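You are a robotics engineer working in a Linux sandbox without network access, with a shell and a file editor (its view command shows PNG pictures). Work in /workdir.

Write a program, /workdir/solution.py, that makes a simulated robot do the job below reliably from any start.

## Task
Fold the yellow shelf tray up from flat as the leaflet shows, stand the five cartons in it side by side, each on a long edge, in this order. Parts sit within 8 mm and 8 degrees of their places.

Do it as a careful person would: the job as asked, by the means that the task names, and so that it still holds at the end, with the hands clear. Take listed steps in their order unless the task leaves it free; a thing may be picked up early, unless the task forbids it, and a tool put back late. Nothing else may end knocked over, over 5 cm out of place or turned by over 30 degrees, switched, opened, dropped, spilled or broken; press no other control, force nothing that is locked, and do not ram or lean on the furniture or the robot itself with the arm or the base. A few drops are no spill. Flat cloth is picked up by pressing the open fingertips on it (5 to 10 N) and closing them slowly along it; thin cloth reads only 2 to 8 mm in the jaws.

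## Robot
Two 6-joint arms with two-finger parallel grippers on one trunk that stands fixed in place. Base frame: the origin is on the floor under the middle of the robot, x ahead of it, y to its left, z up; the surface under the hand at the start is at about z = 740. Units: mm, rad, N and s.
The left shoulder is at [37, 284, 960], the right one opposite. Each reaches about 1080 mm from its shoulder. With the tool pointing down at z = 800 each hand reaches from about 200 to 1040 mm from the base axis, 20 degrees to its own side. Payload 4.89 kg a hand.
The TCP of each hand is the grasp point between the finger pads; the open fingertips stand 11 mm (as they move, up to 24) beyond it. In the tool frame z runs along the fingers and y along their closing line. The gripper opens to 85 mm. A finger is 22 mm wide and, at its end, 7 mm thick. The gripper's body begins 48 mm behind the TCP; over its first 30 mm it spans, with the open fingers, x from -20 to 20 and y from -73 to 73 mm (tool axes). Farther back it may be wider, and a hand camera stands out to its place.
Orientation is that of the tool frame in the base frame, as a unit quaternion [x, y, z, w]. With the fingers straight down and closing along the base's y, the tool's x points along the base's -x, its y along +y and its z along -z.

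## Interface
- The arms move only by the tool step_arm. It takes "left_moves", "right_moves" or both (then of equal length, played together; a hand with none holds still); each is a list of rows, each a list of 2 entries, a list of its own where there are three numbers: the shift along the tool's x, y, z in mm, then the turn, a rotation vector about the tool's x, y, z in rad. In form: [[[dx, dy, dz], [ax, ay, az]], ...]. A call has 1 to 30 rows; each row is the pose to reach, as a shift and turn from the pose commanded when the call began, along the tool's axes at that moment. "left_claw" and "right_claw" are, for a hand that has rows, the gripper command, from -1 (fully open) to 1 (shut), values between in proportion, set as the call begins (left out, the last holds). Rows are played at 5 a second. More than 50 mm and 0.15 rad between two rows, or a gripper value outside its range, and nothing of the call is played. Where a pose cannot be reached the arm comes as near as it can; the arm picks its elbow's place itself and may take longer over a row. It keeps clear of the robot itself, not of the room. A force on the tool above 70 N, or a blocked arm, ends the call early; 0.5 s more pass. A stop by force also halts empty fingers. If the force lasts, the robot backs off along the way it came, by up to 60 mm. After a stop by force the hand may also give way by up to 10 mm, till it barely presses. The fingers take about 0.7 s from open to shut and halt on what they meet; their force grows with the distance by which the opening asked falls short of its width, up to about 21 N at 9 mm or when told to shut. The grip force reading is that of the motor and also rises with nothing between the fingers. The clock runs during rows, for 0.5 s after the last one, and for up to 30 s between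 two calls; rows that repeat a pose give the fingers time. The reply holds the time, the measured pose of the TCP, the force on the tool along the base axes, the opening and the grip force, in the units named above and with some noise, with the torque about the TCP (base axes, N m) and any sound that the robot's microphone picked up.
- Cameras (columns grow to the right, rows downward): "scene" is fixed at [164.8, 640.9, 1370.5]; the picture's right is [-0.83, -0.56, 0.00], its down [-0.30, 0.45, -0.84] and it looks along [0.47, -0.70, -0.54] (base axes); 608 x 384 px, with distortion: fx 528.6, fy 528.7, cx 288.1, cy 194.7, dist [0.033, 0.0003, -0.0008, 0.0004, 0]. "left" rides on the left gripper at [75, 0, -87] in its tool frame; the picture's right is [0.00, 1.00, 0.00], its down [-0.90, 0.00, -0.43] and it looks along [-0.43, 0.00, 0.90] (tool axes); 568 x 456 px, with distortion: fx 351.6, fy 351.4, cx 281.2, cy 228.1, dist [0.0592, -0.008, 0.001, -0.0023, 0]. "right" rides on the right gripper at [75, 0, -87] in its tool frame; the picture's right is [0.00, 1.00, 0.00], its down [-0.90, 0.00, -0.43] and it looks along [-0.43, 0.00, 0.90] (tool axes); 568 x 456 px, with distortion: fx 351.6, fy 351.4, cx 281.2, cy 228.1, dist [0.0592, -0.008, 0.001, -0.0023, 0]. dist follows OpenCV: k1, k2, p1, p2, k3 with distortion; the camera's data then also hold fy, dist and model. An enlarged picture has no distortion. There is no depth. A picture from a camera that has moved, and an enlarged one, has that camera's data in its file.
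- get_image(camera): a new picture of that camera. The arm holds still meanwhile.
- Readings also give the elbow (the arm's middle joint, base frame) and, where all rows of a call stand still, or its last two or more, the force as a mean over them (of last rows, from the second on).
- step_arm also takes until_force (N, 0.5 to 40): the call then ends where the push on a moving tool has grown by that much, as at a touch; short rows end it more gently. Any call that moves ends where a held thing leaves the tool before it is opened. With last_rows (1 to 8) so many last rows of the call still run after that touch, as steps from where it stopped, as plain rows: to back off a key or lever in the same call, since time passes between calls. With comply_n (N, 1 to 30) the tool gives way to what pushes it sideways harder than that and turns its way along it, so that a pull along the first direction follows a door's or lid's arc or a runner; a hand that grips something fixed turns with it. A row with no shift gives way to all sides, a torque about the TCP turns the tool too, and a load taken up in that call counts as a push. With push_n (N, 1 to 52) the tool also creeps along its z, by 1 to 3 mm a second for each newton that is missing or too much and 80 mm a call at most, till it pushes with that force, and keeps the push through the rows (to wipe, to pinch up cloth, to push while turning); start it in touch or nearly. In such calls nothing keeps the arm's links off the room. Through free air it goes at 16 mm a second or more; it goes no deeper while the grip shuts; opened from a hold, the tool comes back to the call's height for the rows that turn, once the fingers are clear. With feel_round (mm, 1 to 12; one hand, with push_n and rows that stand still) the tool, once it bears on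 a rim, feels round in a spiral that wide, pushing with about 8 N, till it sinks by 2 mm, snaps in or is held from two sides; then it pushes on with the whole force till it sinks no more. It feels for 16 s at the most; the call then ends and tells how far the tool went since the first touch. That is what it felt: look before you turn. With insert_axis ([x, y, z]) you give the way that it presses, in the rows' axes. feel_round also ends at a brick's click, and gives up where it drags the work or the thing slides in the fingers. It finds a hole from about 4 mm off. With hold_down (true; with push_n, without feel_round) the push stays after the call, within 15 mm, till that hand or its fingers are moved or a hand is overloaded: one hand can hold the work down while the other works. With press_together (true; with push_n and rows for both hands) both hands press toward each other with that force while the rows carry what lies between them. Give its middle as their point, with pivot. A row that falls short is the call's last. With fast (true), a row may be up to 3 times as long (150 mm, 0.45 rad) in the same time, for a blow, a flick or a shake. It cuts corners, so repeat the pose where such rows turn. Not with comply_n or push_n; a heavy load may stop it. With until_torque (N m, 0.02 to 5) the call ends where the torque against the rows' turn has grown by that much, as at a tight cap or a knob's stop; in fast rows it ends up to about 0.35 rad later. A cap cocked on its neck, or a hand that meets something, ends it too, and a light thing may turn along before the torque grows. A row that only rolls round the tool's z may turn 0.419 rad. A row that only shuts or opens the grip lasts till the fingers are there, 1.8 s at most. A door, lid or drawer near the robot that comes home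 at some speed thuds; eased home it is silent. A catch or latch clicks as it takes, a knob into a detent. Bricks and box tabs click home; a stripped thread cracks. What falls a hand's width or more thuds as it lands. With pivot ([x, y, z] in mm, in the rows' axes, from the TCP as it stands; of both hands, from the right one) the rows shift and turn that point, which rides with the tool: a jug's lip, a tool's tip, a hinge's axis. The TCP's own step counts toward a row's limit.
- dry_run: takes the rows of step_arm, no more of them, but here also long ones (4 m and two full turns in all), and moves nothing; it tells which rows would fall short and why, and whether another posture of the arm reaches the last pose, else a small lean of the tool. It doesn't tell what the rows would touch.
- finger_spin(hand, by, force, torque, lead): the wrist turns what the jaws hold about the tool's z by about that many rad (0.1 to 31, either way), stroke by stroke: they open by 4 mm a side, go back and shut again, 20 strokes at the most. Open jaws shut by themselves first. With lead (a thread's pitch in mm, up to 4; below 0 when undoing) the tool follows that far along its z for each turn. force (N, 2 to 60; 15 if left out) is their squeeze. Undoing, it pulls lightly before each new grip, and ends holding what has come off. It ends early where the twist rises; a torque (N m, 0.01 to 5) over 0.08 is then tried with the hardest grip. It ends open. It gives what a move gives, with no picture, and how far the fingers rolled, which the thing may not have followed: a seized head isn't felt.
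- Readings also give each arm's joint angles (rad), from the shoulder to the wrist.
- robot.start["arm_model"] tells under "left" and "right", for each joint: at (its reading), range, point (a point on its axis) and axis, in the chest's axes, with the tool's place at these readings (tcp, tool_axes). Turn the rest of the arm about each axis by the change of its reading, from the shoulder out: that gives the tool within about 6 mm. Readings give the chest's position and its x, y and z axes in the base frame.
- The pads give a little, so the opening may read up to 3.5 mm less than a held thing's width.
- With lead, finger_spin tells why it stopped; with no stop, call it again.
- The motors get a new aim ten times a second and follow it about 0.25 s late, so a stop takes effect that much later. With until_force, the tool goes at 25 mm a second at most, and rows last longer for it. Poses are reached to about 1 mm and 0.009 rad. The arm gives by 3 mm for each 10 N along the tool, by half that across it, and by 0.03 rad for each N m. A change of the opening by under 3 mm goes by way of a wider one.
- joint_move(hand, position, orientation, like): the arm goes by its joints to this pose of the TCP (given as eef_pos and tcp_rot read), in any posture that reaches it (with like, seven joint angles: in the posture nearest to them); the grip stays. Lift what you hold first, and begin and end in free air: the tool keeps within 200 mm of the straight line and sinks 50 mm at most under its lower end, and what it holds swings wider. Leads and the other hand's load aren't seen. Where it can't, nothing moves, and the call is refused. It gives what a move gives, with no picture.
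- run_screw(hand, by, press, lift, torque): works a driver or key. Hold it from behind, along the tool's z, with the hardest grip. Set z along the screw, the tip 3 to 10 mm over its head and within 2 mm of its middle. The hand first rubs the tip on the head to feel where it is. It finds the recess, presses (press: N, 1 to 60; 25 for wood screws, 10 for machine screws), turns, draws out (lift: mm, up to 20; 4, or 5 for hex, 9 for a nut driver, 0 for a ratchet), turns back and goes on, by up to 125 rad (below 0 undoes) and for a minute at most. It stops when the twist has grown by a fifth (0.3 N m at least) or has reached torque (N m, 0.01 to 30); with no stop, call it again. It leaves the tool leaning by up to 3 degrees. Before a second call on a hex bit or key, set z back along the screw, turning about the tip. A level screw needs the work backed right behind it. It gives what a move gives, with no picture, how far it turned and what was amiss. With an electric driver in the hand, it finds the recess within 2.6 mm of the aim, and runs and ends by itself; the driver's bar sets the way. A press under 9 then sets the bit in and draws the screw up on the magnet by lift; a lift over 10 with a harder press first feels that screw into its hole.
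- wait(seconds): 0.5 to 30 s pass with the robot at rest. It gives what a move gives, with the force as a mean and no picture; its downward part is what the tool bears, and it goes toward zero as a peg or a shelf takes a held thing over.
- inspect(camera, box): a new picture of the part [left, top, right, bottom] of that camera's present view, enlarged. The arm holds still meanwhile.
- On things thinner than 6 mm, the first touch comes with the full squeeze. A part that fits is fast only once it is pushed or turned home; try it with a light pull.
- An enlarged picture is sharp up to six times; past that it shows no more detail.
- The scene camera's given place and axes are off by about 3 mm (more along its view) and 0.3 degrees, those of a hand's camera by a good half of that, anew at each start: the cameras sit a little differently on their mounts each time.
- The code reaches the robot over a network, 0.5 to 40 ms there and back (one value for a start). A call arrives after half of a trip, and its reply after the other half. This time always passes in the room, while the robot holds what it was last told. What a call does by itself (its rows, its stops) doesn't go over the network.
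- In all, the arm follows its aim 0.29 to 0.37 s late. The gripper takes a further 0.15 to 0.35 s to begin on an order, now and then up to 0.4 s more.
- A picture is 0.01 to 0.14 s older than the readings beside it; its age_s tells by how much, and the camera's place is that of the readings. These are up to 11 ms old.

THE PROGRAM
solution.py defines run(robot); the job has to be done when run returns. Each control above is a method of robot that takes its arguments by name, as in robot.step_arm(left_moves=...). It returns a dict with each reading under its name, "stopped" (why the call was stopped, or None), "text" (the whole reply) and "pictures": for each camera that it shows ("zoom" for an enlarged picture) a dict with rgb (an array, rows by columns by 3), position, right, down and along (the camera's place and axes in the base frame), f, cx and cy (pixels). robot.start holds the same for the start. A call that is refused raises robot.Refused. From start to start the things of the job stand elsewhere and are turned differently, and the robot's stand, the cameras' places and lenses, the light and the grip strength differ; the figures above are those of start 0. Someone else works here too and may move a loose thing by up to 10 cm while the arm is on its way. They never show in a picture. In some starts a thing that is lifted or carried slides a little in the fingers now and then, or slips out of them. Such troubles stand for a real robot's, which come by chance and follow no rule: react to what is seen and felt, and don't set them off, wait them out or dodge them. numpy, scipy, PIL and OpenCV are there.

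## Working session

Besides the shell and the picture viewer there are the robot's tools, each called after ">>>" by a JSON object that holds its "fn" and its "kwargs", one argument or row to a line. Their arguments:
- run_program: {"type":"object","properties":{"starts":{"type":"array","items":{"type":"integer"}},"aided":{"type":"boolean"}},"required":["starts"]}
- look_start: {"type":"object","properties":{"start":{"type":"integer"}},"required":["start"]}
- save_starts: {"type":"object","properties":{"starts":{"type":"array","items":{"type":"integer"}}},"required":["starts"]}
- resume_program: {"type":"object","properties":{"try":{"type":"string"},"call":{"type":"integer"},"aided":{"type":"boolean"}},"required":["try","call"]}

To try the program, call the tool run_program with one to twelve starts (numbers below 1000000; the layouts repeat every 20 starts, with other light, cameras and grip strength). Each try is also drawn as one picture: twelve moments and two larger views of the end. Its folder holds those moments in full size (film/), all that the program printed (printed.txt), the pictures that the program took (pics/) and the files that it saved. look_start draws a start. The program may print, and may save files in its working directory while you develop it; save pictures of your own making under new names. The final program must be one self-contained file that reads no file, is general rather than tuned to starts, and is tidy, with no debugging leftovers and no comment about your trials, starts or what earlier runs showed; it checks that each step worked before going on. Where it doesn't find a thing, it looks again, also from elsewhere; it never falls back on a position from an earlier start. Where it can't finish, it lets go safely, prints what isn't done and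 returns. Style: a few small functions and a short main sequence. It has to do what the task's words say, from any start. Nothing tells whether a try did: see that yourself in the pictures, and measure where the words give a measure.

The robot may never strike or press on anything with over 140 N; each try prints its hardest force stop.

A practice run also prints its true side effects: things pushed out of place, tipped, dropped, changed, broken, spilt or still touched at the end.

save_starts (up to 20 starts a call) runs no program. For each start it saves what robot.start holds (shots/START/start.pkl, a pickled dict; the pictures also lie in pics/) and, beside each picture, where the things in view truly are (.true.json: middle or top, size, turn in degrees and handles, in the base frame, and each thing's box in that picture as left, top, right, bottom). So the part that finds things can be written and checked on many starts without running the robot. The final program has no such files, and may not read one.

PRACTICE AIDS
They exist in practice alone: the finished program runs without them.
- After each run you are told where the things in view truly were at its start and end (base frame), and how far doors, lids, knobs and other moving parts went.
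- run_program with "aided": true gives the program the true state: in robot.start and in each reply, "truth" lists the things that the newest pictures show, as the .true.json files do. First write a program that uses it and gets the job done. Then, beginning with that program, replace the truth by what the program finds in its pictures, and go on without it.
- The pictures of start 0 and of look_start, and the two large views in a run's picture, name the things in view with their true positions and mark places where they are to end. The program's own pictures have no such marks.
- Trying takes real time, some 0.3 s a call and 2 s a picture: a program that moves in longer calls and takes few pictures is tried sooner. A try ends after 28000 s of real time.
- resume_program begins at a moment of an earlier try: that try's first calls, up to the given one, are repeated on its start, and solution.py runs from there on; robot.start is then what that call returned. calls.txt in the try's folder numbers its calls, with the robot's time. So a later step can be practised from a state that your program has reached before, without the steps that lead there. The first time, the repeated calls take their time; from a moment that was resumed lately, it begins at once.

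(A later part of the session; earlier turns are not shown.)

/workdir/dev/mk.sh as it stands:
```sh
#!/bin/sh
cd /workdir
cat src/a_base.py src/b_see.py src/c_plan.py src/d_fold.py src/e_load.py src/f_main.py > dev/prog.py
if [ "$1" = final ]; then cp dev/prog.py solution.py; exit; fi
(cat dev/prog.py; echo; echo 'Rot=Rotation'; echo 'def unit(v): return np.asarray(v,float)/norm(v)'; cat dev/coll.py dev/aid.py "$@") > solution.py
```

```bash
cd /workdir; cat src/e_load.py src/f_main.py
```

```text
# ---------------------------------------------------------------- loading

GRIP = tips(10, 0, -GRIP_DEPTH, 0, THICK)  # the tool in the carton's frame; the camera just sees the band


class Held:
    """A carton in the hand, whose print shows how it has slid since it was gripped."""

    def __init__(self, view):
        self.origin = refine_carton(view, view.tool @ inv(GRIP), 5, 0.4)[0]
        self.gripped = self.pose = inv(view.tool) @ self.origin
        self.misses = 0  # how often it has met the tray's rim
        self.prints = {blur: self.top_print(view, self.pose, blur) for blur in (4, 1)}

    @staticmethod
    def top_print(view, pose, blur):
        x, y = np.meshgrid(np.arange(-35, 92, 0.5), np.arange(-8, 8.1, 0.5))
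        patch = np.log(view.sample(view.rgb, apply(view.tool @ pose, np.dstack([x, y, 0 * x])))[..., 0] + 10)
        patch = np.tanh(8 * (cv2.GaussianBlur(patch, (0, 0), blur) - cv2.GaussianBlur(patch, (0, 0), 4 + 2 * blur)))
        return patch / norm(patch)

    def update(self, view):
        """Find the carton's pose in the tool's frame anew."""
        slid = lambda v: self.gripped @ shift(40 + v[0], 0, v[1]) @ turn("y", v[2]) @ shift(-40)
        unlike = lambda v, blur: -np.sum(self.top_print(view, slid(v), blur) * self.prints[blur])
        values = min(itertools.product(range(-15, 16, 3), range(-18, 10, 3), range(-15, 16, 3)), key=lambda v: unlike(v, 4))
        for blur in self.prints:
            simplex = values + blur * np.eye(4, 3)
            values = minimize(unlike, values, (blur,), "Nelder-Mead", options=dict(initial_simplex=simplex, xatol=0.02)).x
        if unlike(values, 1) > -0.5:
            raise Trouble("the carton hangs askew in the hand")
        self.pose = slid(values)


def pick_carton(arms, end, carton):
    arms.travel(end, shift(z=GRIP_DEPTH + 20) @ carton @ GRIP, jaws=42)
    carton, match = refine_carton(arms.view(end), carton, 9, 0.7)
    if match < MATCH:
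        raise Trouble("the carton is not where it was")
    arms.move(end, [shift(z=GRIP_DEPTH + 6) @ carton @ GRIP])
    if not arms.move(end, [carton @ GRIP], step=5, until_force=5):
        raise Trouble("a finger met the carton's top")
    arms.grip(end, THICK - 4, THICK + 3, "carton")
    arms.carton = Held(arms.view(end))
    arms.nudge(end, (0, 0, 35), step=12)


def sight(arms, tray, end):
    """Hold the carton beside the tray, and measure both in one picture."""
    for _ in range(4):
        expected = tray.place
        arms.travel(end, tray.pose @ shift(30, 125, CLEAR + TALL) @ inv(arms.carton.pose))
        view = arms.view(end)
        arms.carton.update(view)
        view.free *= 1 - view.draw(view.tool @ arms.carton.pose, box_faces(1.5))
        tray.place = fit_place(view, tray_evidence(view, tray), tray)
        if misfit(view, tray) > 0.08:
            tray.place = expected
            raise Trouble("the tray is not where it was")
        if np.all(np.abs(tray.place - expected) < (10, 10, 4)):
            return
    raise Trouble("the tray does not stay in place")


def stand_carton(arms, tray, end):
    """Lower the carton beside the others, slide it up to them and let it settle.

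    The light tray gives way to that slide, so the last carton finds its gap by sliding first."""
    sight(arms, tray, end)
    carton, last = arms.carton, tray.cartons == 4
    along = (0, 2.5, -2.5, 5, -5)[carton.misses % 5]
    at = lambda aside, rise: tray.slot(tray.cartons) @ shift(along, aside, rise) @ inv(carton.pose)
    arms.move(end, [at(10, CLEAR), at(10, RIM + 12)], step=20)
    carton.update(arms.view(end))
    rise = finger_reach(THICK) - carton.pose[2, 3] + 3 if tray.cartons else 2  # the fingers stay above the others
    if last:
        arms.move(end, [at(10, RIM + 6), at(-5, RIM + 6), at(-4, RIM + 6)], step=3)
    arms.move(end, [at(-4 if last else 10, rise)], step=4, until_force=4)
    carton.update(arms.view(end))
    feet = apply(arms.measured(end) @ carton.pose, [(s * LONG / 2, 0, -TALL) for s in SIGNS])
    if feet[:, 2].max() > TABLE + FLOOR + rise + 8:
        carton.misses += 1
        raise Trouble("the carton did not go down into the tray")
    if not last:
        arms.nudge(end, -14 * tray.pose[:3, 1], step=3)
    arms.stay(end, 5, jaws=THICK + 4)
    tray.cartons += 1
    arms.nudge(end, (0, 0, 50), step=15)


def put_back(arms, end):
    """Stand the carton in its comb again."""
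    goal = arms.carton.origin @ inv(arms.carton.pose)
    arms.travel(end, shift(z=40) @ goal)
    arms.move(end, [goal], step=4, until_force=4)
    arms.stay(end, jaws=THICK + 12)


# ---------------------------------------------------------------- the job

def look_around(arms, tray, bench):
    bench.leaflet = survey(arms, tray)
    find_tray(arms, tray)
    bench.look(arms, tray)
    bench.front = min([apply(tray.pose, tray.outline()[:, :3])[:, 0].min()] + [c[0, 3] - 90 for c in bench.cartons]) - 10


def next_bend(tray, panel, angle, first, most):
    """How far to bend a panel: a little more each time that it sprang back too far."""
    again = panel in tray.bends and angle > 60
    tray.bends[panel] = min(most, tray.bends[panel] + (92 - angle) / 0.6) if again else first
    return tray.bends[panel]


def raise_wall(arms, tray, bench, standing):
    """Stand up one more long wall, the roomier one first."""
    sides = [side for side in SIGNS if tray.walls[side] < 86]
    if len(sides) == 2 - standing:
        side = max(sides, key=lambda side: (tray.walls[side] > 45, bench.clearance(wall_room(side), tray.place)[0]))
        if standing:
            make_room(arms, tray, bench, np.vstack([wall_room(side), ear_room(1), ear_room(-1)]))
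        fold_wall(arms, tray, side, next_bend(tray, side, tray.walls[side], 156, 166))
        find_tray(arms, tray)
        if tray.walls[side] < 86:
            raise Trouble("the long wall has sprung back")


def turn_ears(arms, tray, bench, end):
    make_room(arms, tray, bench, ear_room(end))
    ears = {side: tray.ears[end, side] for side in SIGNS}
    fold_ears(arms, tray, end, {side: next_bend(tray, (end, side), angle, 134, 150) for side, angle in ears.items()
                                if angle < 78 or (end, side) not in tray.bends})
    find_tray(arms, tray)
    if min(tray.ears[end, side] for side in SIGNS) < 78 or min(tray.walls.values()) < 84:
        raise Trouble("an ear or its wall has sprung back")


def close_end(arms, tray, bench, end):
    make_room(arms, tray, bench, end_room(end))
    fold_end(arms, tray, end)
    find_tray(arms, tray)
    if arms.clicks == tray.tabs[-end] or tray.ends[end][0] < 82:
        raise Trouble("the end wall has not locked")
    tray.tabs[end], tray.ends[end] = arms.clicks - tray.tabs[-end], [90, 180]
    tray.loose_ends.clear()
    if all(tray.tabs.values()):
        tray.walls, tray.loose_walls = {side: 90 for side in SIGNS}, set()


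def load_carton(arms, tray, bench, standing):
    """Stand one more carton in the tray."""
    if tray.cartons == standing:
        if not any(arms.holding.values()):
            found = find_cartons(arms, tray)
            end = 1 if found[1] else -1
            if not found[end]:
                raise Trouble("no carton stands in a comb")
            pick_carton(arms, end, min(found[end], key=lambda carton: norm(carton[:2, 3] - tray.place[:2])))
        end = 1 if arms.holding[1] else -1
        arms.park(-end)
        stand_carton(arms, tray, end)
    if not stack_stands(find_tray(arms, tray), tray):
        raise Trouble("the cartons do not stand side by side in the tray")


def withdraw(arms):
    """Raise both hands, the higher one first; only a carton stays in the jaws."""
    for end in sorted(SIGNS, key=lambda end: -arms.aim[end][2, 3]):
        if arms.holding[end] == "tray":
            arms.nudge(end, (0, 0, -LIFT), step=5, until_force=2)
        if arms.holding[end] != "carton" and 1 < arms.opening(end) < 30:
            arms.stay(end, jaws=arms.opening(end) + 8, slack=40)
        arms.back_off(end)
        arms.park(end)


def persist(arms, tray, bench, step, *arguments):
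    """Do a step; after a trouble raise the hands, look at the tray again and try anew."""
    for attempt in range(6):
        try:
            if attempt:
                withdraw(arms)
            if attempt and tray.place is not None:
                find_tray(arms, tray)
            step(arms, tray, bench, *arguments)
            return True
        except Trouble as trouble:
            print(f"Trouble: {trouble}.")
    return False


def let_go(arms):
    """Leave both hands empty and clear of everything."""
    try:
        for end in SIGNS:
            if arms.holding[end] == "carton":
                put_back(arms, end)
        withdraw(arms)
    except Trouble as trouble:
        print(f"Not done: clearing the hands ({trouble}).")


STEPS = {"finding the things": (look_around,),
         "the first long wall": (raise_wall, 0), "the second long wall": (raise_wall, 1),
         "the left ears": (turn_ears, 1), "the right ears": (turn_ears, -1),
         "the left end wall": (close_end, 1), "the right end wall": (close_end, -1),
         **{f"carton {number + 1}": (load_carton, number) for number in range(5)}}


def run(robot):
    arms, tray, bench, to_do = Arms(robot), Tray(), Bench(), list(STEPS)
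    while to_do and persist(arms, tray, bench, *STEPS[to_do[0]]):
        to_do.pop(0)
    let_go(arms)
    print(f"Not done: {', '.join(to_do)}." if to_do else "The tray is folded and holds the five cartons.")
```

```bash
cd /workdir; dev/mk.sh; cat dev/aid.py; wc -l dev/coll.py; cat dev/ld.py
```

```text
# ================= development wrapper (not part of the final program)
import pickle, sys, copy
np.set_printoptions(suppress=True, precision=1)
LOG=[]; TR={}; STATE={}; OUT=open('dev.txt','w',buffering=1)
_print=print
def print(*a,file=None):
    _print(*a,file=OUT)
    if file is None: _print(*a)
_view=Arms.view
def _v(self,end):
    v=_view(self,end); v.truth=self.reply.get('truth'); p=dict(self.reply['pictures'][HAND[end]]); p['rgb']=cv2.imencode('.png',p['rgb'])[1]
    f=sys._getframe(1); label=f.f_code.co_name; g=f; tray=None
    while g and tray is None: tray=g.f_locals.get('tray'); g=g.f_back
    LOG.append(dict(label=label,up=f.f_back.f_code.co_name,end=end,pic=p,tool=self.measured(end),jaws=self.opening(end),truth=v.truth,tray=copy.deepcopy(tray.__dict__) if tray else None,clock=self.reply['clock']))
    return v
Arms.view=_v
def tparts(T): return {''.join(w[0] for w in t['name'].replace('yellow shelf tray','').split()) or 'b':t for t in T or [] if 'shelf' in t['name']}
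def tplace(T):
    P=tparts(T)
    if 'b' not in P: return None
    b=P['b']; yaw=b['yaw']%180
    if 'low' in P and 'row' in P:
        d=np.subtract(P['low']['centre'],P['row']['centre']); yaw=(yaw+np.clip((np.degrees(np.arctan2(d[1],d[0]))%180)-yaw,-.5,.5))
    return np.array([*b['centre'][:2],yaw])
def tangles(T): return ' '.join(f"{k}={t['now']:.0f}" for k,t in sorted(tparts(T).items()) if abs(t.get('now',0))>3)
def tcartons(T): return [t for t in T or [] if t['name']=='sealed battery carton']
_find_tray=find_tray
def find_tray(arms,tray):
    v=_find_tray(arms,tray); t=tplace(v.truth); STATE['n']=tray.cartons
    print(f"{arms.reply['clock']:.0f} tray",tray.place,'err',tray.place-t if t is not None else '','walls',np.array(list(tray.walls.values())),'ends',np.ravel(list(tray.ends.values())).round(),'ears',[int(x) for x in tray.ears.values()],'clicks',arms.clicks,'|',tangles(v.truth),file=OUT)
    return v
TRACE=open('trace.txt','w',buffering=1)
_move=Arms.move
def _m(self,end,waypoints,jaws=None,step=40,slack=15,**o):
    global WORST
    P=subdivide(self.aim[end],waypoints,step); M=self.robot.start.get('arm_model',ARM_MODEL); q=self.reply[HAND[end]+'_joint angles']; O=self.measured(-end)
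    oh=hand_spheres(O[:3,3],O[:3,:3],self.opening(-end)); oa=arm_spheres(M[HAND[-end]],self.reply[HAND[-end]+'_joint angles']); g=a=999
    for T in P[::-2][::-1]:
        q,_=arm_ik(M[HAND[end]],T[:3,3],T[:3,:3],q); h=hand_spheres(T[:3,3],T[:3,:3],max(self.opening(end),jaws or 0)); m=arm_spheres(M[HAND[end]],q)
        g=min(g,gap(h,oh)); a=min(a,gap(np.vstack([h,m]),oa),gap(m,oh))
    f=sys._getframe(1); names=[]
    while f and len(names)<4: names.append(f.f_code.co_name); f=f.f_back
    if min(g,a)<12: print('CLOSE hand/arm',round(g),round(a),names,file=OUT)
    if g<0: raise RuntimeError('hands would meet')
    r=_move(self,end,waypoints,jaws,step,slack,**o)
    TRACE.write(f"{self.reply['clock']:.0f} {HAND[end]} {'/'.join(n for n in names if n not in ('stay','nudge','_m'))} p={np.round(self.measured(end)[:3,3]-[0,0,740],1)} f={self.reply[HAND[end]+'_wrist_force']} w={self.opening(end)} c={self.clicks} g={self.reply[HAND[end]+'_grasp_force']}\n")
    for l in self.reply['text'].split('\n'):
        if not l.startswith(('left_','right_','chest','clock','left joints','right joints','stopped in','stops so','heard: click')): print('NOTE',l[:200],names[:2])
    if self.reply['stopped'] and 'touch_down' not in names: print('STOP',self.reply['stopped'][:90],names[:2],file=OUT)
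    return r
Arms.move=_m
_run=run
def run(robot):
    try: _run(robot)
    finally: pickle.dump(LOG,open('log.pkl','wb'))

_upd=Held.update
def _u(self,view):
    _upd(self,view); d=inv(self.gripped)@self.pose; txt=''; T=view.tool@self.pose
    if view.truth and tcartons(view.truth):
        c=apply(T,[0,0,-TALL/2]); t=min(tcartons(view.truth),key=lambda t:norm(t['centre']-c)); txt=f"true-est {(t['centre']-c)@T[:3,:3]} tilt {t['tilt']} vs {np.degrees(np.arccos(T[2,2])):.1f}"
    print('  held',(GRIP@self.gripped)[:2,3],'slid',d[:3,3],'pitch',round(np.degrees(np.arcsin(d[0,2])),1),round(float(np.sum(self.top_print(view,self.pose,1)*self.prints[1])),2),txt,file=OUT)
Held.update=_u
_sight=sight
def sight(arms,tray,end):
    p=tray.place; h=_sight(arms,tray,end); t=tplace(LOG[-1]['truth'])
    print(f"{arms.reply['clock']:.0f} sight",tray.cartons,'moved',tray.place-p,'err',tray.place-t if t is not None else '',file=OUT)
    return h
58 dev/coll.py
import sys,pickle,numpy as np,cv2,time,glob
sys.path.insert(0,'/workdir/dev')
from prog import *
np.set_printoptions(suppress=True,precision=1,linewidth=160)
def load(run,start='*'):
    p=glob.glob(f'/workdir/runs/{run:03d}_start{start}')[0]
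    return pickle.load(open(p+'/log.pkl','rb'))
def rgb(e): return cv2.imdecode(e['pic']['rgb'],1)
def mkview(e):
    p=dict(e['pic']); p['rgb']=rgb(e); return View(p,e['tool'],e['jaws'])
def mktray(e):
    t=Tray(); t.__dict__.update(pickle.loads(pickle.dumps(e['tray']))); return t
def tparts(T): return {''.join(w[0] for w in t['name'].replace('yellow shelf tray','').split()) or 'b':t for t in T or [] if 'shelf' in t['name']}
def tcartons(T): return [t for t in T or [] if t['name']=='sealed battery carton']
def sheet(ims,cols=3,w=500,name='/workdir/dev/o.png'):
    ims=[cv2.resize(np.uint8(np.clip(i,0,255)),(w,int(w*i.shape[0]/i.shape[1])),interpolation=cv2.INTER_AREA) for i in ims]
    ims=[i if i.ndim==3 else np.dstack([i]*3) for i in ims]
    h=max(i.shape[0] for i in ims); ims=[np.pad(i,((0,h-i.shape[0]),(0,0),(0,0))) for i in ims]
    while len(ims)%cols: ims.append(ims[0]*0)
    cv2.imwrite(name,cv2.vconcat([cv2.hconcat(ims[i:i+cols]) for i in range(0,len(ims),cols)])[...,::-1])
```

>>> {"fn": "run_program", "kwargs": {
  "starts": [40,41],
  "aided": true
}}

```text
start 40: the program ran to its end; ended at 1203 s after 620 calls; force stops 0; side effects: none; picture: runs/034_start40/film.png
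truly, at the start (base frame, mm): yellow shelf tray middle [591.0, -38.0, 741.0], turned 103.0 degrees; sealed battery carton middle [718.0, 324.0, 800.0], turned -33.0 degrees; sealed battery carton middle [687.0, 277.0, 800.0], turned -33.0 degrees; sealed battery carton middle [657.0, 231.0, 800.0], turned -33.0 degrees; sealed battery carton middle [648.0, -410.0, 800.0], turned -2.0 degrees; sealed battery carton middle [646.0, -466.0, 800.0], turned -2.0 degrees; yellow shelf tray right front ear middle [639.0, 106.0, 741.0], turned to 0.0 degrees (shut 90.0, open 0.0); yellow shelf tray right wall top middle [554.0, 120.0, 741.0], turned to -0.0 degrees (shut 90.0, open 0.0); yellow shelf tray right inner wall middle [548.0, 147.0, 741.0], turned to -0.0 degrees (shut 90.0, open 0.0); yellow shelf tray right outer wall middle [560.0, 92.0, 741.0], turned to 0.0 degrees (shut 90.0, open 0.0); carton comb middle [687.0, 277.0, 755.0], turned -123.0 degrees; yellow shelf tray front wall middle [670.0, -20.0, 741.0], turned to -0.0 degrees (shut 90.0, open 0.0); yellow shelf tray right back ear middle [484.0, 69.0, 741.0], turned to 0.0 degrees (shut 90.0, open 0.0); carton comb middle [647.0, -438.0, 755.0], turned -92.0 degrees; yellow shelf tray back wall middle [512.0, -57.0, 741.0], turned to -0.0 degrees (shut 90.0, open 0.0); yellow shelf tray left inner wall middle [635.0, -224.0, 741.0], turned to -0.0 degrees (shut 90.0, open 0.0)
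truly, at the end (base frame, mm): sealed battery carton middle [569.0, -41.0, 796.0], turned -90.0 degrees; sealed battery carton middle [589.0, -41.0, 796.0], turned -90.0 degrees; sealed battery carton middle [610.0, -40.0, 796.0], turned -90.0 degrees; sealed battery carton middle [548.0, -40.0, 796.0], turned -90.0 degrees; sealed battery carton middle [527.0, -37.0, 796.0], turned -90.0 degrees; carton comb middle [687.0, 277.0, 755.0], turned -123.0 degrees; carton comb middle [647.0, -438.0, 755.0], turned -92.0 degrees; yellow shelf tray right wall top middle [566.0, 66.0, 793.0], turned to 87.6 degrees (shut 90.0, open 0.0); yellow plug middle [626.0, -702.0, 746.0], turned 179.0 degrees
truly, parts that move: yellow shelf tray right front ear turns from 90 (shut) to 0 (open) degrees: 0 at the start, -37.6 to 153.4 on the way, 89.5 at the end; yellow shelf tray right wall top turns from 90 (shut) to 0 (open) degrees: -0 at the start, -0 to 103.8 on the way, 87.6 at the end; yellow shelf tray right inner wall turns from 90 (shut) to 0 (open) degrees: -0 at the start, -0 to 107 on the way, 91.9 at the end; yellow shelf tray right outer wall turns from 90 (shut) to 0 (open) degrees: 0 at the start, 0 to 90.5 on the way, 89.5 at the end; yellow shelf tray front wall turns from 90 (shut) to 0 (open) degrees: -0 at the start, -0 to 152.1 on the way, 90.4 at the end; yellow shelf tray right back ear turns from 90 (shut) to 0 (open) degrees: 0 at the start, -49.5 to 152 on the way, 89.5 at the end; yellow shelf tray back wall turns from 90 (shut) to 0 (open) degrees: -0 at the start, -0 to 154.7 on the way, 91.3 at the end; yellow shelf tray left inner wall turns from 90 (shut) to 0 (open) degrees: -0 at the start, -0 to 107.9 on the way, 91.5 at the end
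Trouble: the end wall is not between the fingers.
Trouble: the tray does not look as it should.
Trouble: the tray does not look as it should.
Trouble: the tray does not look as it should.
Trouble: the tray does not look as it should.
Trouble: the tray does not look as it should.
Trouble: the tray does not look as it should.
Not done: carton 5.

start 41: the program ran to its end; ended at 1576 s after 892 calls; force stops 0; side effects: none; picture: runs/034_start41/film.png
truly, at the start (base frame, mm): yellow shelf tray middle [479.0, -46.0, 741.0], turned -85.0 degrees; sealed battery carton middle [538.0, 449.0, 800.0], turned 24.0 degrees; sealed battery carton middle [561.0, 398.0, 800.0], turned 24.0 degrees; sealed battery carton middle [584.0, 346.0, 800.0], turned 24.0 degrees; sealed battery carton middle [603.0, -286.0, 800.0], turned 20.0 degrees; sealed battery carton middle [622.0, -339.0, 800.0], turned 20.0 degrees; carton comb middle [612.0, -313.0, 755.0], turned -70.0 degrees; yellow shelf tray right back ear middle [571.0, -167.0, 741.0], turned to 0.0 degrees (shut 90.0, open 0.0); yellow shelf tray right inner wall middle [497.0, -235.0, 741.0], turned to -0.0 degrees (shut 90.0, open 0.0); yellow shelf tray right wall top middle [495.0, -207.0, 741.0], turned to -0.0 degrees (shut 90.0, open 0.0); yellow shelf tray right outer wall middle [492.0, -179.0, 741.0], turned to 0.0 degrees (shut 90.0, open 0.0); yellow shelf tray left back ear middle [546.0, 91.0, 741.0], turned to 0.0 degrees (shut 90.0, open 0.0); yellow shelf tray back wall middle [560.0, -38.0, 741.0], turned to -0.0 degrees (shut 90.0, open 0.0); leaflet middle [791.0, 63.0, 873.0], turned -86.0 degrees; yellow shelf tray left inner wall middle [461.0, 144.0, 741.0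], turned to -0.0 degrees (shut 90.0, open 0.0); yellow shelf tray right front ear middle [413.0, -182.0, 741.0], turned to 0.0 degrees (shut 90.0, open 0.0)
truly, at the end (base frame, mm): sealed battery carton middle [456.0, -18.0, 796.0], turned -88.0 degrees; sealed battery carton middle [477.0, -19.0, 796.0], turned -88.0 degrees; sealed battery carton middle [497.0, -18.0, 796.0], turned -88.0 degrees; sealed battery carton middle [436.0, -18.0, 796.0], turned -88.0 degrees; sealed battery carton middle [413.0, -19.0, 796.0], turned -88.0 degrees; carton comb middle [612.0, -313.0, 755.0], turned -70.0 degrees; carton comb middle [561.0, 398.0, 755.0], turned -66.0 degrees; yellow shelf tray right wall top middle [457.0, -125.0, 793.0], turned to 88.4 degrees (shut 90.0, open 0.0); yellow shelf tray right outer wall middle [458.0, -127.0, 767.0], turned to 89.5 degrees (shut 90.0, open 0.0); yellow shelf tray right inner wall middle [457.0, -122.0, 768.0], turned to 91.9 degrees (shut 90.0, open 0.0)
truly, parts that move: yellow shelf tray right back ear turns from 90 (shut) to 0 (open) degrees: 0 at the start, -47.8 to 149.3 on the way, 89.5 at the end; yellow shelf tray right inner wall turns from 90 (shut) to 0 (open) degrees: -0 at the start, -0 to 106.1 on the way, 91.9 at the end; yellow shelf tray right wall top turns from 90 (shut) to 0 (open) degrees: -0 at the start, -0 to 103.6 on the way, 88.4 at the end; yellow shelf tray right outer wall turns from 90 (shut) to 0 (open) degrees: 0 at the start, 0 to 90.9 on the way, 89.5 at the end; yellow shelf tray left back ear turns from 90 (shut) to 0 (open) degrees: 0 at the start, -47.8 to 153.6 on the way, 89.5 at the end; yellow shelf tray back wall turns from 90 (shut) to 0 (open) degrees: -0 at the start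, -0 to 154.4 on the way, 88.7 at the end; yellow shelf tray left inner wall turns from 90 (shut) to 0 (open) degrees: -0 at the start, -0 to 104.6 on the way, 90.6 at the end; yellow shelf tray right front ear turns from 90 (shut) to 0 (open) degrees: 0 at the start, -43.7 to 156.5 on the way, 89.5 at the end
Trouble: the end wall has not locked.
Trouble: the tray does not look as it should.
Trouble: the tray does not look as it should.
Trouble: the tray does not look as it should.
Trouble: the tray does not look as it should.
Trouble: the tray does not look as it should.
Trouble: the tray does not look as it should.
Not done: carton 5.
```

View /workdir/runs/034_start40/film.png

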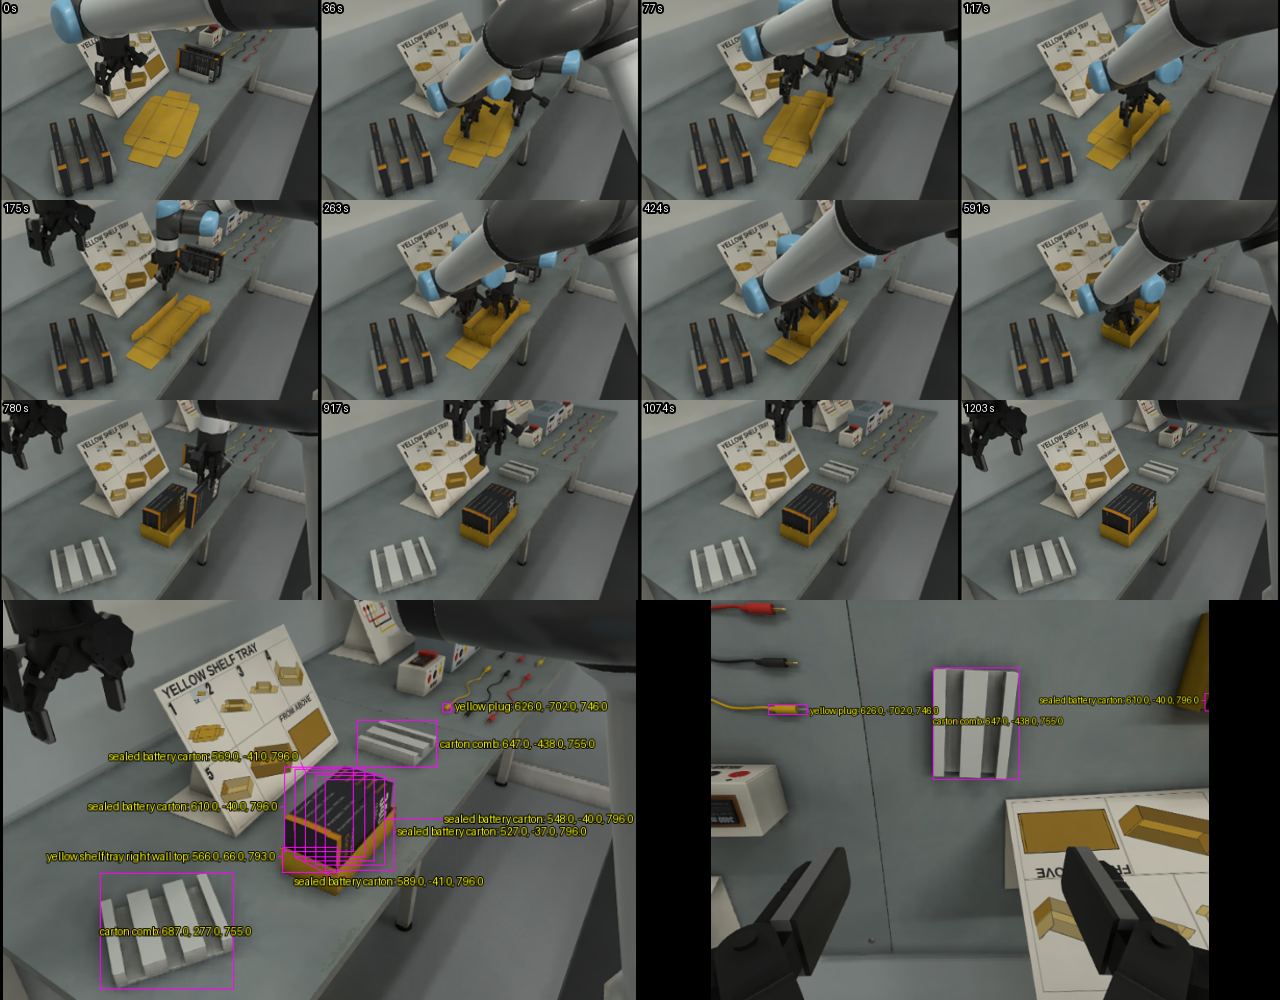

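```bash
cd /workdir; cut -c1-230 runs/034_start40/dev.txt | head -70
```

```text
10 tray [592.6 -39.4 103.2] err [ 1.6 -1.4 -0.2] walls [0. 0.] ends [0. 0. 0. 0.] ears [0, 0, 0, 0] clicks 0 | 
CLOSE hand/arm 8 44 ['fold_wall', 'raise_wall', 'persist', 'run']
84 tray [593.9 -39.7 103.7] err [ 0.9 -1.7  0.1] walls [93.5  0. ] ends [0. 0. 0. 0.] ears [-24, 0, -27, 0] clicks 0 | bw=92 lbe=-26 rbe=-26
110 tray [554.1 -40.2  90. ] err [ 0.1 -1.2  0.2] walls [91.  0.] ends [0. 0. 0. 0.] ears [-27, 0, -27, 0] clicks 0 | bw=90 lbe=-26 rbe=-26
178 tray [554.1 -40.2  89.6] err [ 0.1 -1.2  0. ] walls [91. 90.] ends [0. 0. 0. 0.] ears [-27, -18, -27, -18] clicks 0 | bw=90 fw=90 lbe=-26 lfe=-18 rbe=-26 rfe=-18
STOP stopped in row 11 (left hand): the force on the tool changed by as much as was asked; the  ['fold_ears', 'turn_ears']
STOP stopped in row 10 (left hand): the force on the tool changed by as much as was asked; the  ['fold_ears', 'turn_ears']
276 tray [555.6 -39.9  89.9] err [ 0.6 -1.9  0.1] walls [93.5 90. ] ends [0. 0. 0. 0.] ears [90, 92, -27, -18] clicks 0 | bw=92 fw=91 lbe=-26 lfe=-18 rbe=90 rfe=91
STOP stopped in row 11 (right hand): the force on the tool changed by as much as was asked; the ['fold_ears', 'turn_ears']
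370 tray [556.6 -40.4  89.7] err [ 0.6 -1.4  0.1] walls [93.5 90.8] ends [0. 0. 0. 0.] ears [90, 92, 92, 90] clicks 0 | bw=92 fw=91 lbe=90 lfe=90 rbe=90 rfe=91
Trouble: the end wall is not between the fingers.
453 tray [558.1 -40.4  90. ] err [ 1.1 -1.4  0.2] walls [92.5 90.8] ends [ 4. 15.  0.  0.] ears [90, 92, 93, 92] clicks 0 | bw=92 fw=91 lbe=90 lfe=90 rbe=90 rfe=90 row=4 rwt=8
540 tray [559.4 -38.9  90.2] err [ 0.4 -0.9  0.2] walls [92.5 90.8] ends [ 90. 178.   0.   0.] ears [90, 92, 89, 88] clicks 2 | bw=91 fw=90 lbe=90 lfe=90 rbe=90 rfe=90 riw=92 row=90 rwt=88
630 tray [560.9 -39.9  90. ] err [ 0.9 -0.9  0. ] walls [92.5 90.8] ends [ 90. 180.  88. 180.] ears [90, 92, 89, 88] clicks 4 | bw=91 fw=90 lbe=90 liw=92 low=90 lwt=89 rbe=90 riw=92 row=90 rwt=88
  held [-0.4  0.4] slid [ 0.2 -0.  -2.9] pitch -0.8 0.97 true-est [-0.5 -0.8  2. ] tilt 1 vs 1.0
650 sight 0 moved [-2.  1. -0.] err [-1.1  0.1 -0. ]
  held [-0.4  0.4] slid [-0.4  0.  -6. ] pitch -1.7 0.98 true-est [ 0.3 -0.5  1.9] tilt 1 vs 1.0
  held [-0.4  0.4] slid [ 0.2 -0.  -6.1] pitch -1.6 0.97 true-est [ 0.1 -0.8  2.4] tilt 0 vs 0.2
674 tray [563.9 -40.7  90.4] err [ 0.9 -0.7 -0.1] walls [90 90] ends [ 90 180  90 180] ears [90, 92, 89, 88] clicks 4 | bw=91 fw=90 lbe=90 liw=92 low=90 lwt=89 rbe=90 riw=92 row=90 rwt=88
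  held [1.6 0. ] slid [0.5 0.  0.2] pitch -0.0 0.94 true-est [-0.7  0.6 -1.2] tilt 1 vs 0.0
694 sight 1 moved [-2.   1.8  0.1] err [-1.1  1.1  0.5]
  held [1.6 0. ] slid [0.2 0.  0.5] pitch 0.0 0.91 true-est [-0.1  0.2 -0.5] tilt 1 vs 0.0
  held [1.6 0. ] slid [0.5 0.  0.3] pitch -0.0 0.98 true-est [-0.4  0.4 -0.3] tilt 1 vs 0.0
717 tray [564.1 -41.2  90.9] err [ 0.1 -1.2  0.1] walls [90 90] ends [ 90 180  90 180] ears [90, 92, 89, 88] clicks 4 | bw=91 fw=90 lbe=90 liw=92 low=90 lwt=89 rbe=90 riw=92 row=90 rwt=88
  held [-1.  -0.7] slid [0.5 0.  0.1] pitch 0.1 0.98 true-est [-0.6  0.1 -0.7] tilt 0 vs 0.2
738 sight 2 moved [-1.5  1.8  0. ] err [-1.4  0.6 -0.1]
  held [-1.  -0.7] slid [ 0.6 -0.  -0. ] pitch -0.0 0.96 true-est [-0.9  0.7 -0.5] tilt 1 vs 0.1
  held [-1.  -0.7] slid [ 0.6 -0.  -0. ] pitch -0.1 0.9 true-est [-1.   0.4 -0.5] tilt 0 vs 0.1
760 tray [565.6 -40.7  90.5] err [ 0.6 -0.7  0.2] walls [90 90] ends [ 90 180  90 180] ears [90, 92, 89, 88] clicks 4 | bw=91 fw=90 lbe=90 liw=92 low=90 lwt=89 rbe=90 riw=92 row=90 rwt=88
  held [3.7 0. ] slid [0.4 0.  0.3] pitch -0.3 0.85 true-est [-0.1  0.2 -0.3] tilt 1 vs 0.5
780 sight 3 moved [-2.8  1.5 -0.3] err [-2.1  0.8  0.2]
  held [3.7 0. ] slid [0.2 0.  0.2] pitch -0.1 0.91 true-est [-0.  -0.3 -0.3] tilt 0 vs 0.2
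  held [3.7 0. ] slid [ 0.7 -0.   0.3] pitch -0.2 0.87 true-est [-0.4 -0.2 -0.5] tilt 0 vs 0.1
801 tray [565.4 -40.9  90.4] err [ 0.4 -0.9  0.1] walls [90 90] ends [ 90 180  90 180] ears [90, 92, 89, 88] clicks 4 | bw=91 fw=90 lbe=90 liw=92 low=90 lwt=89 rbe=90 riw=92 row=90 rwt=88
  held [1.2 0.6] slid [0.6 0.  0.3] pitch -0.2 0.89 true-est [-0.2 -1.6 -1.2] tilt 1 vs 0.1
821 sight 4 moved [-2.2  1.5  0. ] err [-1.9  0.6  0.4]
  held [1.2 0.6] slid [0.6 0.  0.1] pitch -0.2 0.9 true-est [-0.5 -1.7 -0.2] tilt 1 vs 0.1
  held [1.2 0.6] slid [0.6 0.  0.2] pitch -0.0 0.96 true-est [ 0.4 -1.1 -0.8] tilt 0 vs 0.2
Trouble: the tray does not look as it should.
Trouble: the tray does not look as it should.
Trouble: the tray does not look as it should.
Trouble: the tray does not look as it should.
Trouble: the tray does not look as it should.
Trouble: the tray does not look as it should.
Not done: carton 5.
```

```bash
cd /workdir; cut -c1-230 runs/034_start41/dev.txt | grep -v held | head -50; grep -n "peel\|raise_end\|roll_inner\|lock_end" runs/034_start40/trace.txt | cut -c1-170 | sed -n 17,60p
```

```text
10 tray [478.9 -45.6  95.3] err [-0.1  0.4 -0. ] walls [0. 0.] ends [0. 0. 0. 0.] ears [0, 0, 0, 0] clicks 0 | 
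CLOSE hand/arm 10 44 ['fold_wall', 'raise_wall', 'persist', 'run']
89 tray [481.9 -46.1  95.7] err [-0.1  0.9 -0.1] walls [92.  0.] ends [0. 0. 0. 0.] ears [-21, 0, -21, 0] clicks 0 | fw=91 lfe=-22 rfe=-22
158 tray [481.9 -45.6  96.1] err [-0.1  0.4 -0.3] walls [92.  91.5] ends [0. 0. 0. 0.] ears [-24, -24, -21, -24] clicks 0 | bw=92 fw=91 lbe=-24 lfe=-22 rbe=-24 rfe=-22
STOP stopped in row 11 (left hand): the force on the tool changed by as much as was asked; the  ['fold_ears', 'turn_ears']
STOP stopped in row 10 (left hand): the force on the tool changed by as much as was asked; the  ['fold_ears', 'turn_ears']
261 tray [482.6 -45.6  96.3] err [-0.4  0.4 -0.2] walls [92.5 91.5] ends [0. 0. 0. 0.] ears [92, 93, -21, -24] clicks 0 | bw=92 fw=92 lbe=92 lfe=91 rbe=-24 rfe=-22
STOP stopped in row 11 (right hand): the force on the tool changed by as much as was asked; the ['fold_ears', 'turn_ears']
359 tray [483.6 -46.8  96.1] err [-0.4  0.2 -0.3] walls [92.5 91.5] ends [0. 0. 0. 0.] ears [91, 92, 92, 88] clicks 0 | bw=92 fw=92 lbe=92 lfe=91 rbe=89 rfe=93
507 tray [485.4 -45.8  96.4] err [ 0.4  0.2 -0.3] walls [90.  88.5] ends [54. 92.  0.  0.] ears [91, 92, 92, 88] clicks 0 | bw=89 fw=89 lbe=88 lfe=88 liw=29 low=52 lwt=64 rbe=89 rfe=93
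Trouble: the end wall has not locked.
518 tray [485.1 -46.1  96.4] err [ 0.1 -0.1 -0.3] walls [90.  88.5] ends [54. 92.  0.  0.] ears [91, 92, 92, 88] clicks 0 | bw=89 fw=89 lbe=88 lfe=88 liw=29 low=52 lwt=64 rbe=89 rfe=93
586 tray [486.1 -45.1  96.6] err [ 0.1 -0.1 -0. ] walls [90.  88.5] ends [ 89. 180.   0.   0.] ears [91, 92, 92, 87] clicks 2 | bw=89 fw=89 lbe=90 lfe=90 liw=91 low=90 lwt=89 rbe=88 rfe=93
610 tray [443.6 -16.1  89.6] err [-0.4 -0.1 -0.2] walls [90.5 88.5] ends [ 90. 180.   0.   0.] ears [91, 92, 91, 87] clicks 2 | bw=89 fw=90 lbe=90 lfe=90 liw=91 low=90 lwt=89 rbe=88 rfe=93
690 tray [444.4 -16.6  89.4] err [-0.6  1.4 -0.3] walls [90.5 88.5] ends [ 90. 180.  88. 168.] ears [91, 92, 91, 87] clicks 4 | bw=89 fw=90 lfe=90 liw=91 low=90 lwt=89 rfe=90 riw=92 row=90 rwt=88
719 sight 0 moved [ 2.  -2.   0.8] err [ 1.4 -0.6  0.2]
745 tray [447.4 -17.6  90.2] err [-0.6  0.4 -0.3] walls [90 90] ends [ 90 180  90 180] ears [91, 92, 91, 87] clicks 4 | bw=89 fw=90 lfe=90 liw=91 low=90 lwt=89 rfe=90 riw=92 row=90 rwt=88
766 sight 1 moved [ 0.5 -0.5  0.2] err [-0.1 -0.1 -0.6]
789 tray [449.4 -18.1  91.3] err [-0.6 -0.1 -0. ] walls [90 90] ends [ 90 180  90 180] ears [91, 92, 91, 87] clicks 4 | bw=89 fw=90 lfe=90 liw=91 low=90 lwt=89 rfe=90 riw=92 row=90 rwt=88
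810 sight 2 moved [ 0.8 -0.5  0.2] err [ 0.1 -0.6  0.5]
832 tray [451.1 -18.6  91.7] err [ 0.1  0.4 -0.2] walls [90 90] ends [ 90 180  90 180] ears [91, 92, 91, 87] clicks 4 | bw=89 fw=90 lfe=90 liw=91 low=90 lwt=89 rfe=90 riw=92 row=90 rwt=88
854 sight 3 moved [-1.2  1.2  0. ] err [-1.1  1.7 -0.3]
876 tray [452.9 -19.1  92. ] err [-0.1 -0.1 -0.4] walls [90 90] ends [ 90 180  90 180] ears [91, 92, 91, 87] clicks 4 | bw=89 fw=90 lfe=90 liw=91 low=90 lwt=89 rfe=90 riw=92 row=90 rwt=88
896 sight 4 moved [-1.   1.   0.2] err [-1.1  0.9  0.2]
Trouble: the tray does not look as it should.
Trouble: the tray does not look as it should.
Trouble: the tray does not look as it should.
Trouble: the tray does not look as it should.
Trouble: the tray does not look as it should.
Trouble: the tray does not look as it should.
Not done: carton 5.
50:142 right back_off/peel/fold_wall/raise_wall p=[689.2 -60.   43.8] f=[-0.1, 0.3, -0.4] w=0.4 c=0 g=26.7
51:143 right peel/fold_wall/raise_wall/persist p=[675.2 -61.3  26.2] f=[-0.4, -0.2, -0.8] w=0.4 c=0 g=27.0
52:145 right lift_edge/peel/fold_wall p=[668.7 -61.3  29.2] f=[8.7, -0.3, 2.5] w=0.4 c=0 g=22.7
53:149 right lift_edge/peel/fold_wall/raise_wall p=[652.1 -61.1  54. ] f=[2.7, -0.2, -0.7] w=0.4 c=0 g=22.4
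127:391 left travel/take_station/peel/raise_end p=[556.9 191.4 104.6] f=[0.3, 0.0, -0.2] w=0.0 c=0 g=25.9
128:393 left take_station/peel/raise_end/fold_end p=[557.4 193.3  31.4] f=[0.3, -0.3, -0.1] w=0.0 c=0 g=26.6
129:395 left touch_down/peel/raise_end p=[556.4 194.   24.1] f=[-1.0, 0.0, -0.6] w=0.0 c=0 g=26.7
130:396 left peel/raise_end/fold_end p=[557.1 187.   23.9] f=[-1.4, 4.8, 2.0] w=0.0 c=0 g=22.9
131:398 left lift_edge/peel/raise_end p=[557.1 186.9  23.9] f=[-0.9, 6.9, 2.4] w=0.0 c=0 g=22.6
132:402 left lift_edge/peel/raise_end/fold_end p=[557.5 173.   63. ] f=[-0.8, 3.1, 0.3] w=0.0 c=0 g=23.3
133:407 left back_off/peel/raise_end/fold_end p=[558.6 202.7  53.7] f=[-0.5, 0.5, 0.4] w=0.0 c=0 g=26.9
134:408 left peel/raise_end/fold_end/close_end p=[555.4 186.5  27.3] f=[-0.1, 0.0, -0.4] w=0.0 c=0 g=26.5
135:410 left lift_edge/peel/raise_end p=[555.6 185.5  27.9] f=[0.6, 4.3, 1.7] w=0.0 c=0 g=23.0
136:414 left lift_edge/peel/raise_end/fold_end p=[555.1 150.  100.5] f=[0.6, -0.2, 0.6] w=0.0 c=0 g=26.7
137:423 left raise_end/fold_end/close_end/persist p=[557.9  80.3  85.8] f=[0.2, 0.9, -0.1] w=0.0 c=0 g=27.0
138:424 left roll_inner_wall/fold_end/close_end/persist p=[557.5  98.4  83.4] f=[0.1, -0.7, 0.2] w=39.9 c=0 g=0.1
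139:428 left roll_inner_wall/fold_end/close_end/persist p=[555.5  49.6  46.5] f=[-0.1, -0.4, 0.0] w=39.9 c=0 g=0.0
140:430 left lock_end/fold_end/close_end/persist p=[557.1  54.7  45.3] f=[1.4, 0.3, -1.0] w=29.8 c=0 g=0.2
141:431 left lock_end/fold_end/close_end/persist p=[557.2  58.2  38.3] f=[1.2, 0.2, -0.2] w=21.0 c=0 g=0.0
142:433 left lock_end/fold_end/close_end/persist p=[557.   62.1  35.9] f=[-0.5, 0.7, 0.1] w=12.8 c=0 g=0.0
143:435 left lock_end/fold_end/close_end/persist p=[557.1  66.3  35.5] f=[1.9, 0.3, 0.3] w=1.7 c=0 g=26.8
157:473 left travel/take_station/peel/raise_end p=[557.2 191.3 103. ] f=[0.1, 1.0, 0.1] w=0.2 c=0 g=26.6
158:475 left take_station/peel/raise_end/fold_end p=[558.4 193.2  31.8] f=[0.0, 0.2, 0.2] w=0.2 c=0 g=26.7
159:477 left touch_down/peel/raise_end p=[558.1 195.2  24.1] f=[-0.4, 0.5, -0.3] w=0.2 c=0 g=26.8
160:478 left peel/raise_end/fold_end p=[559.1 188.2  23.8] f=[-0.3, 0.1, 1.8] w=0.2 c=0 g=26.6
161:480 left lift_edge/peel/raise_end p=[559.3 184.7  24. ] f=[0.7, 6.2, 1.8] w=0.2 c=0 g=22.9
162:484 left lift_edge/peel/raise_end/fold_end p=[559.2 163.2  63. ] f=[0.6, 0.8, 0.6] w=0.2 c=0 g=23.4
163:489 left back_off/peel/raise_end/fold_end p=[558.1 193.3  55. ] f=[-0.7, 0.9, -0.1] w=0.2 c=0 g=26.2
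164:491 left peel/raise_end/fold_end/close_end p=[557.9 186.3  26.3] f=[-0.5, -0.1, -0.2] w=0.2 c=0 g=26.9
165:493 left lift_edge/peel/raise_end p=[557.7 182.2  27.2] f=[-0.9, 0.8, 0.8] w=0.2 c=0 g=22.6
166:497 left lift_edge/peel/raise_end/fold_end p=[557.8 130.8  99.7] f=[-0.9, -0.1, -0.3] w=0.2 c=0 g=22.7
167:504 left raise_end/fold_end/close_end/persist p=[559.1  80.9  86.1] f=[-0.2, -0.3, 1.3] w=0.2 c=0 g=26.3
168:505 left roll_inner_wall/fold_end/close_end/persist p=[557.6  99.3  84.2] f=[-0.7, 0.9, 0.6] w=39.8 c=0 g=0.0
169:510 left roll_inner_wall/fold_end/close_end/persist p=[557.   50.   48.1] f=[-0.4, 4.1, 3.6] w=40.9 c=0 g=2.9
170:511 left lock_end/fold_end/close_end/persist p=[557.2  55.2  47.6] f=[2.7, 7.4, 5.4] w=29.9 c=0 g=5.2
171:513 left lock_end/fold_end/close_end/persist p=[556.9  59.7  38.6] f=[-0.1, 8.0, 2.6] w=20.8 c=0 g=4.9
172:515 left lock_end/fold_end/close_end/persist p=[557.   62.6  38.6] f=[-5.3, 5.3, 7.6] w=15.5 c=0 g=12.1
173:517 left lock_end/fold_end/close_end/persist p=[556.9  66.9  38.8] f=[-2.1, 8.6, 8.0] w=6.3 c=0 g=32.3
174:519 left lock_end/fold_end/close_end p=[556.4  67.1  39.3] f=[0.8, 0.4, 0.0] w=14.1 c=0 g=0.1
175:521 left lock_end/fold_end/close_end p=[556.4  65.6  51.5] f=[0.4, -0.1, 0.7] w=14.1 c=0 g=0.0
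176:523 left lock_end/fold_end/close_end p=[557.3  67.   52. ] f=[0.4, 5.6, 0.1] w=6.5 c=0 g=17.4
177:526 left lock_end/fold_end/close_end p=[558.5  66.9  44.4] f=[-3.2, 7.3, 19.8] w=6.5 c=2 g=17.8
178:528 left lock_end/fold_end/close_end p=[559.   67.2  44. ] f=[-0.1, 0.1, 0.2] w=21.6 c=2 g=0.0
179:530 left back_off/lock_end/fold_end/close_end p=[558.7  65.3  97.3] f=[0.5, 1.1, 0.1] w=21.6 c=2 g=0.1
```

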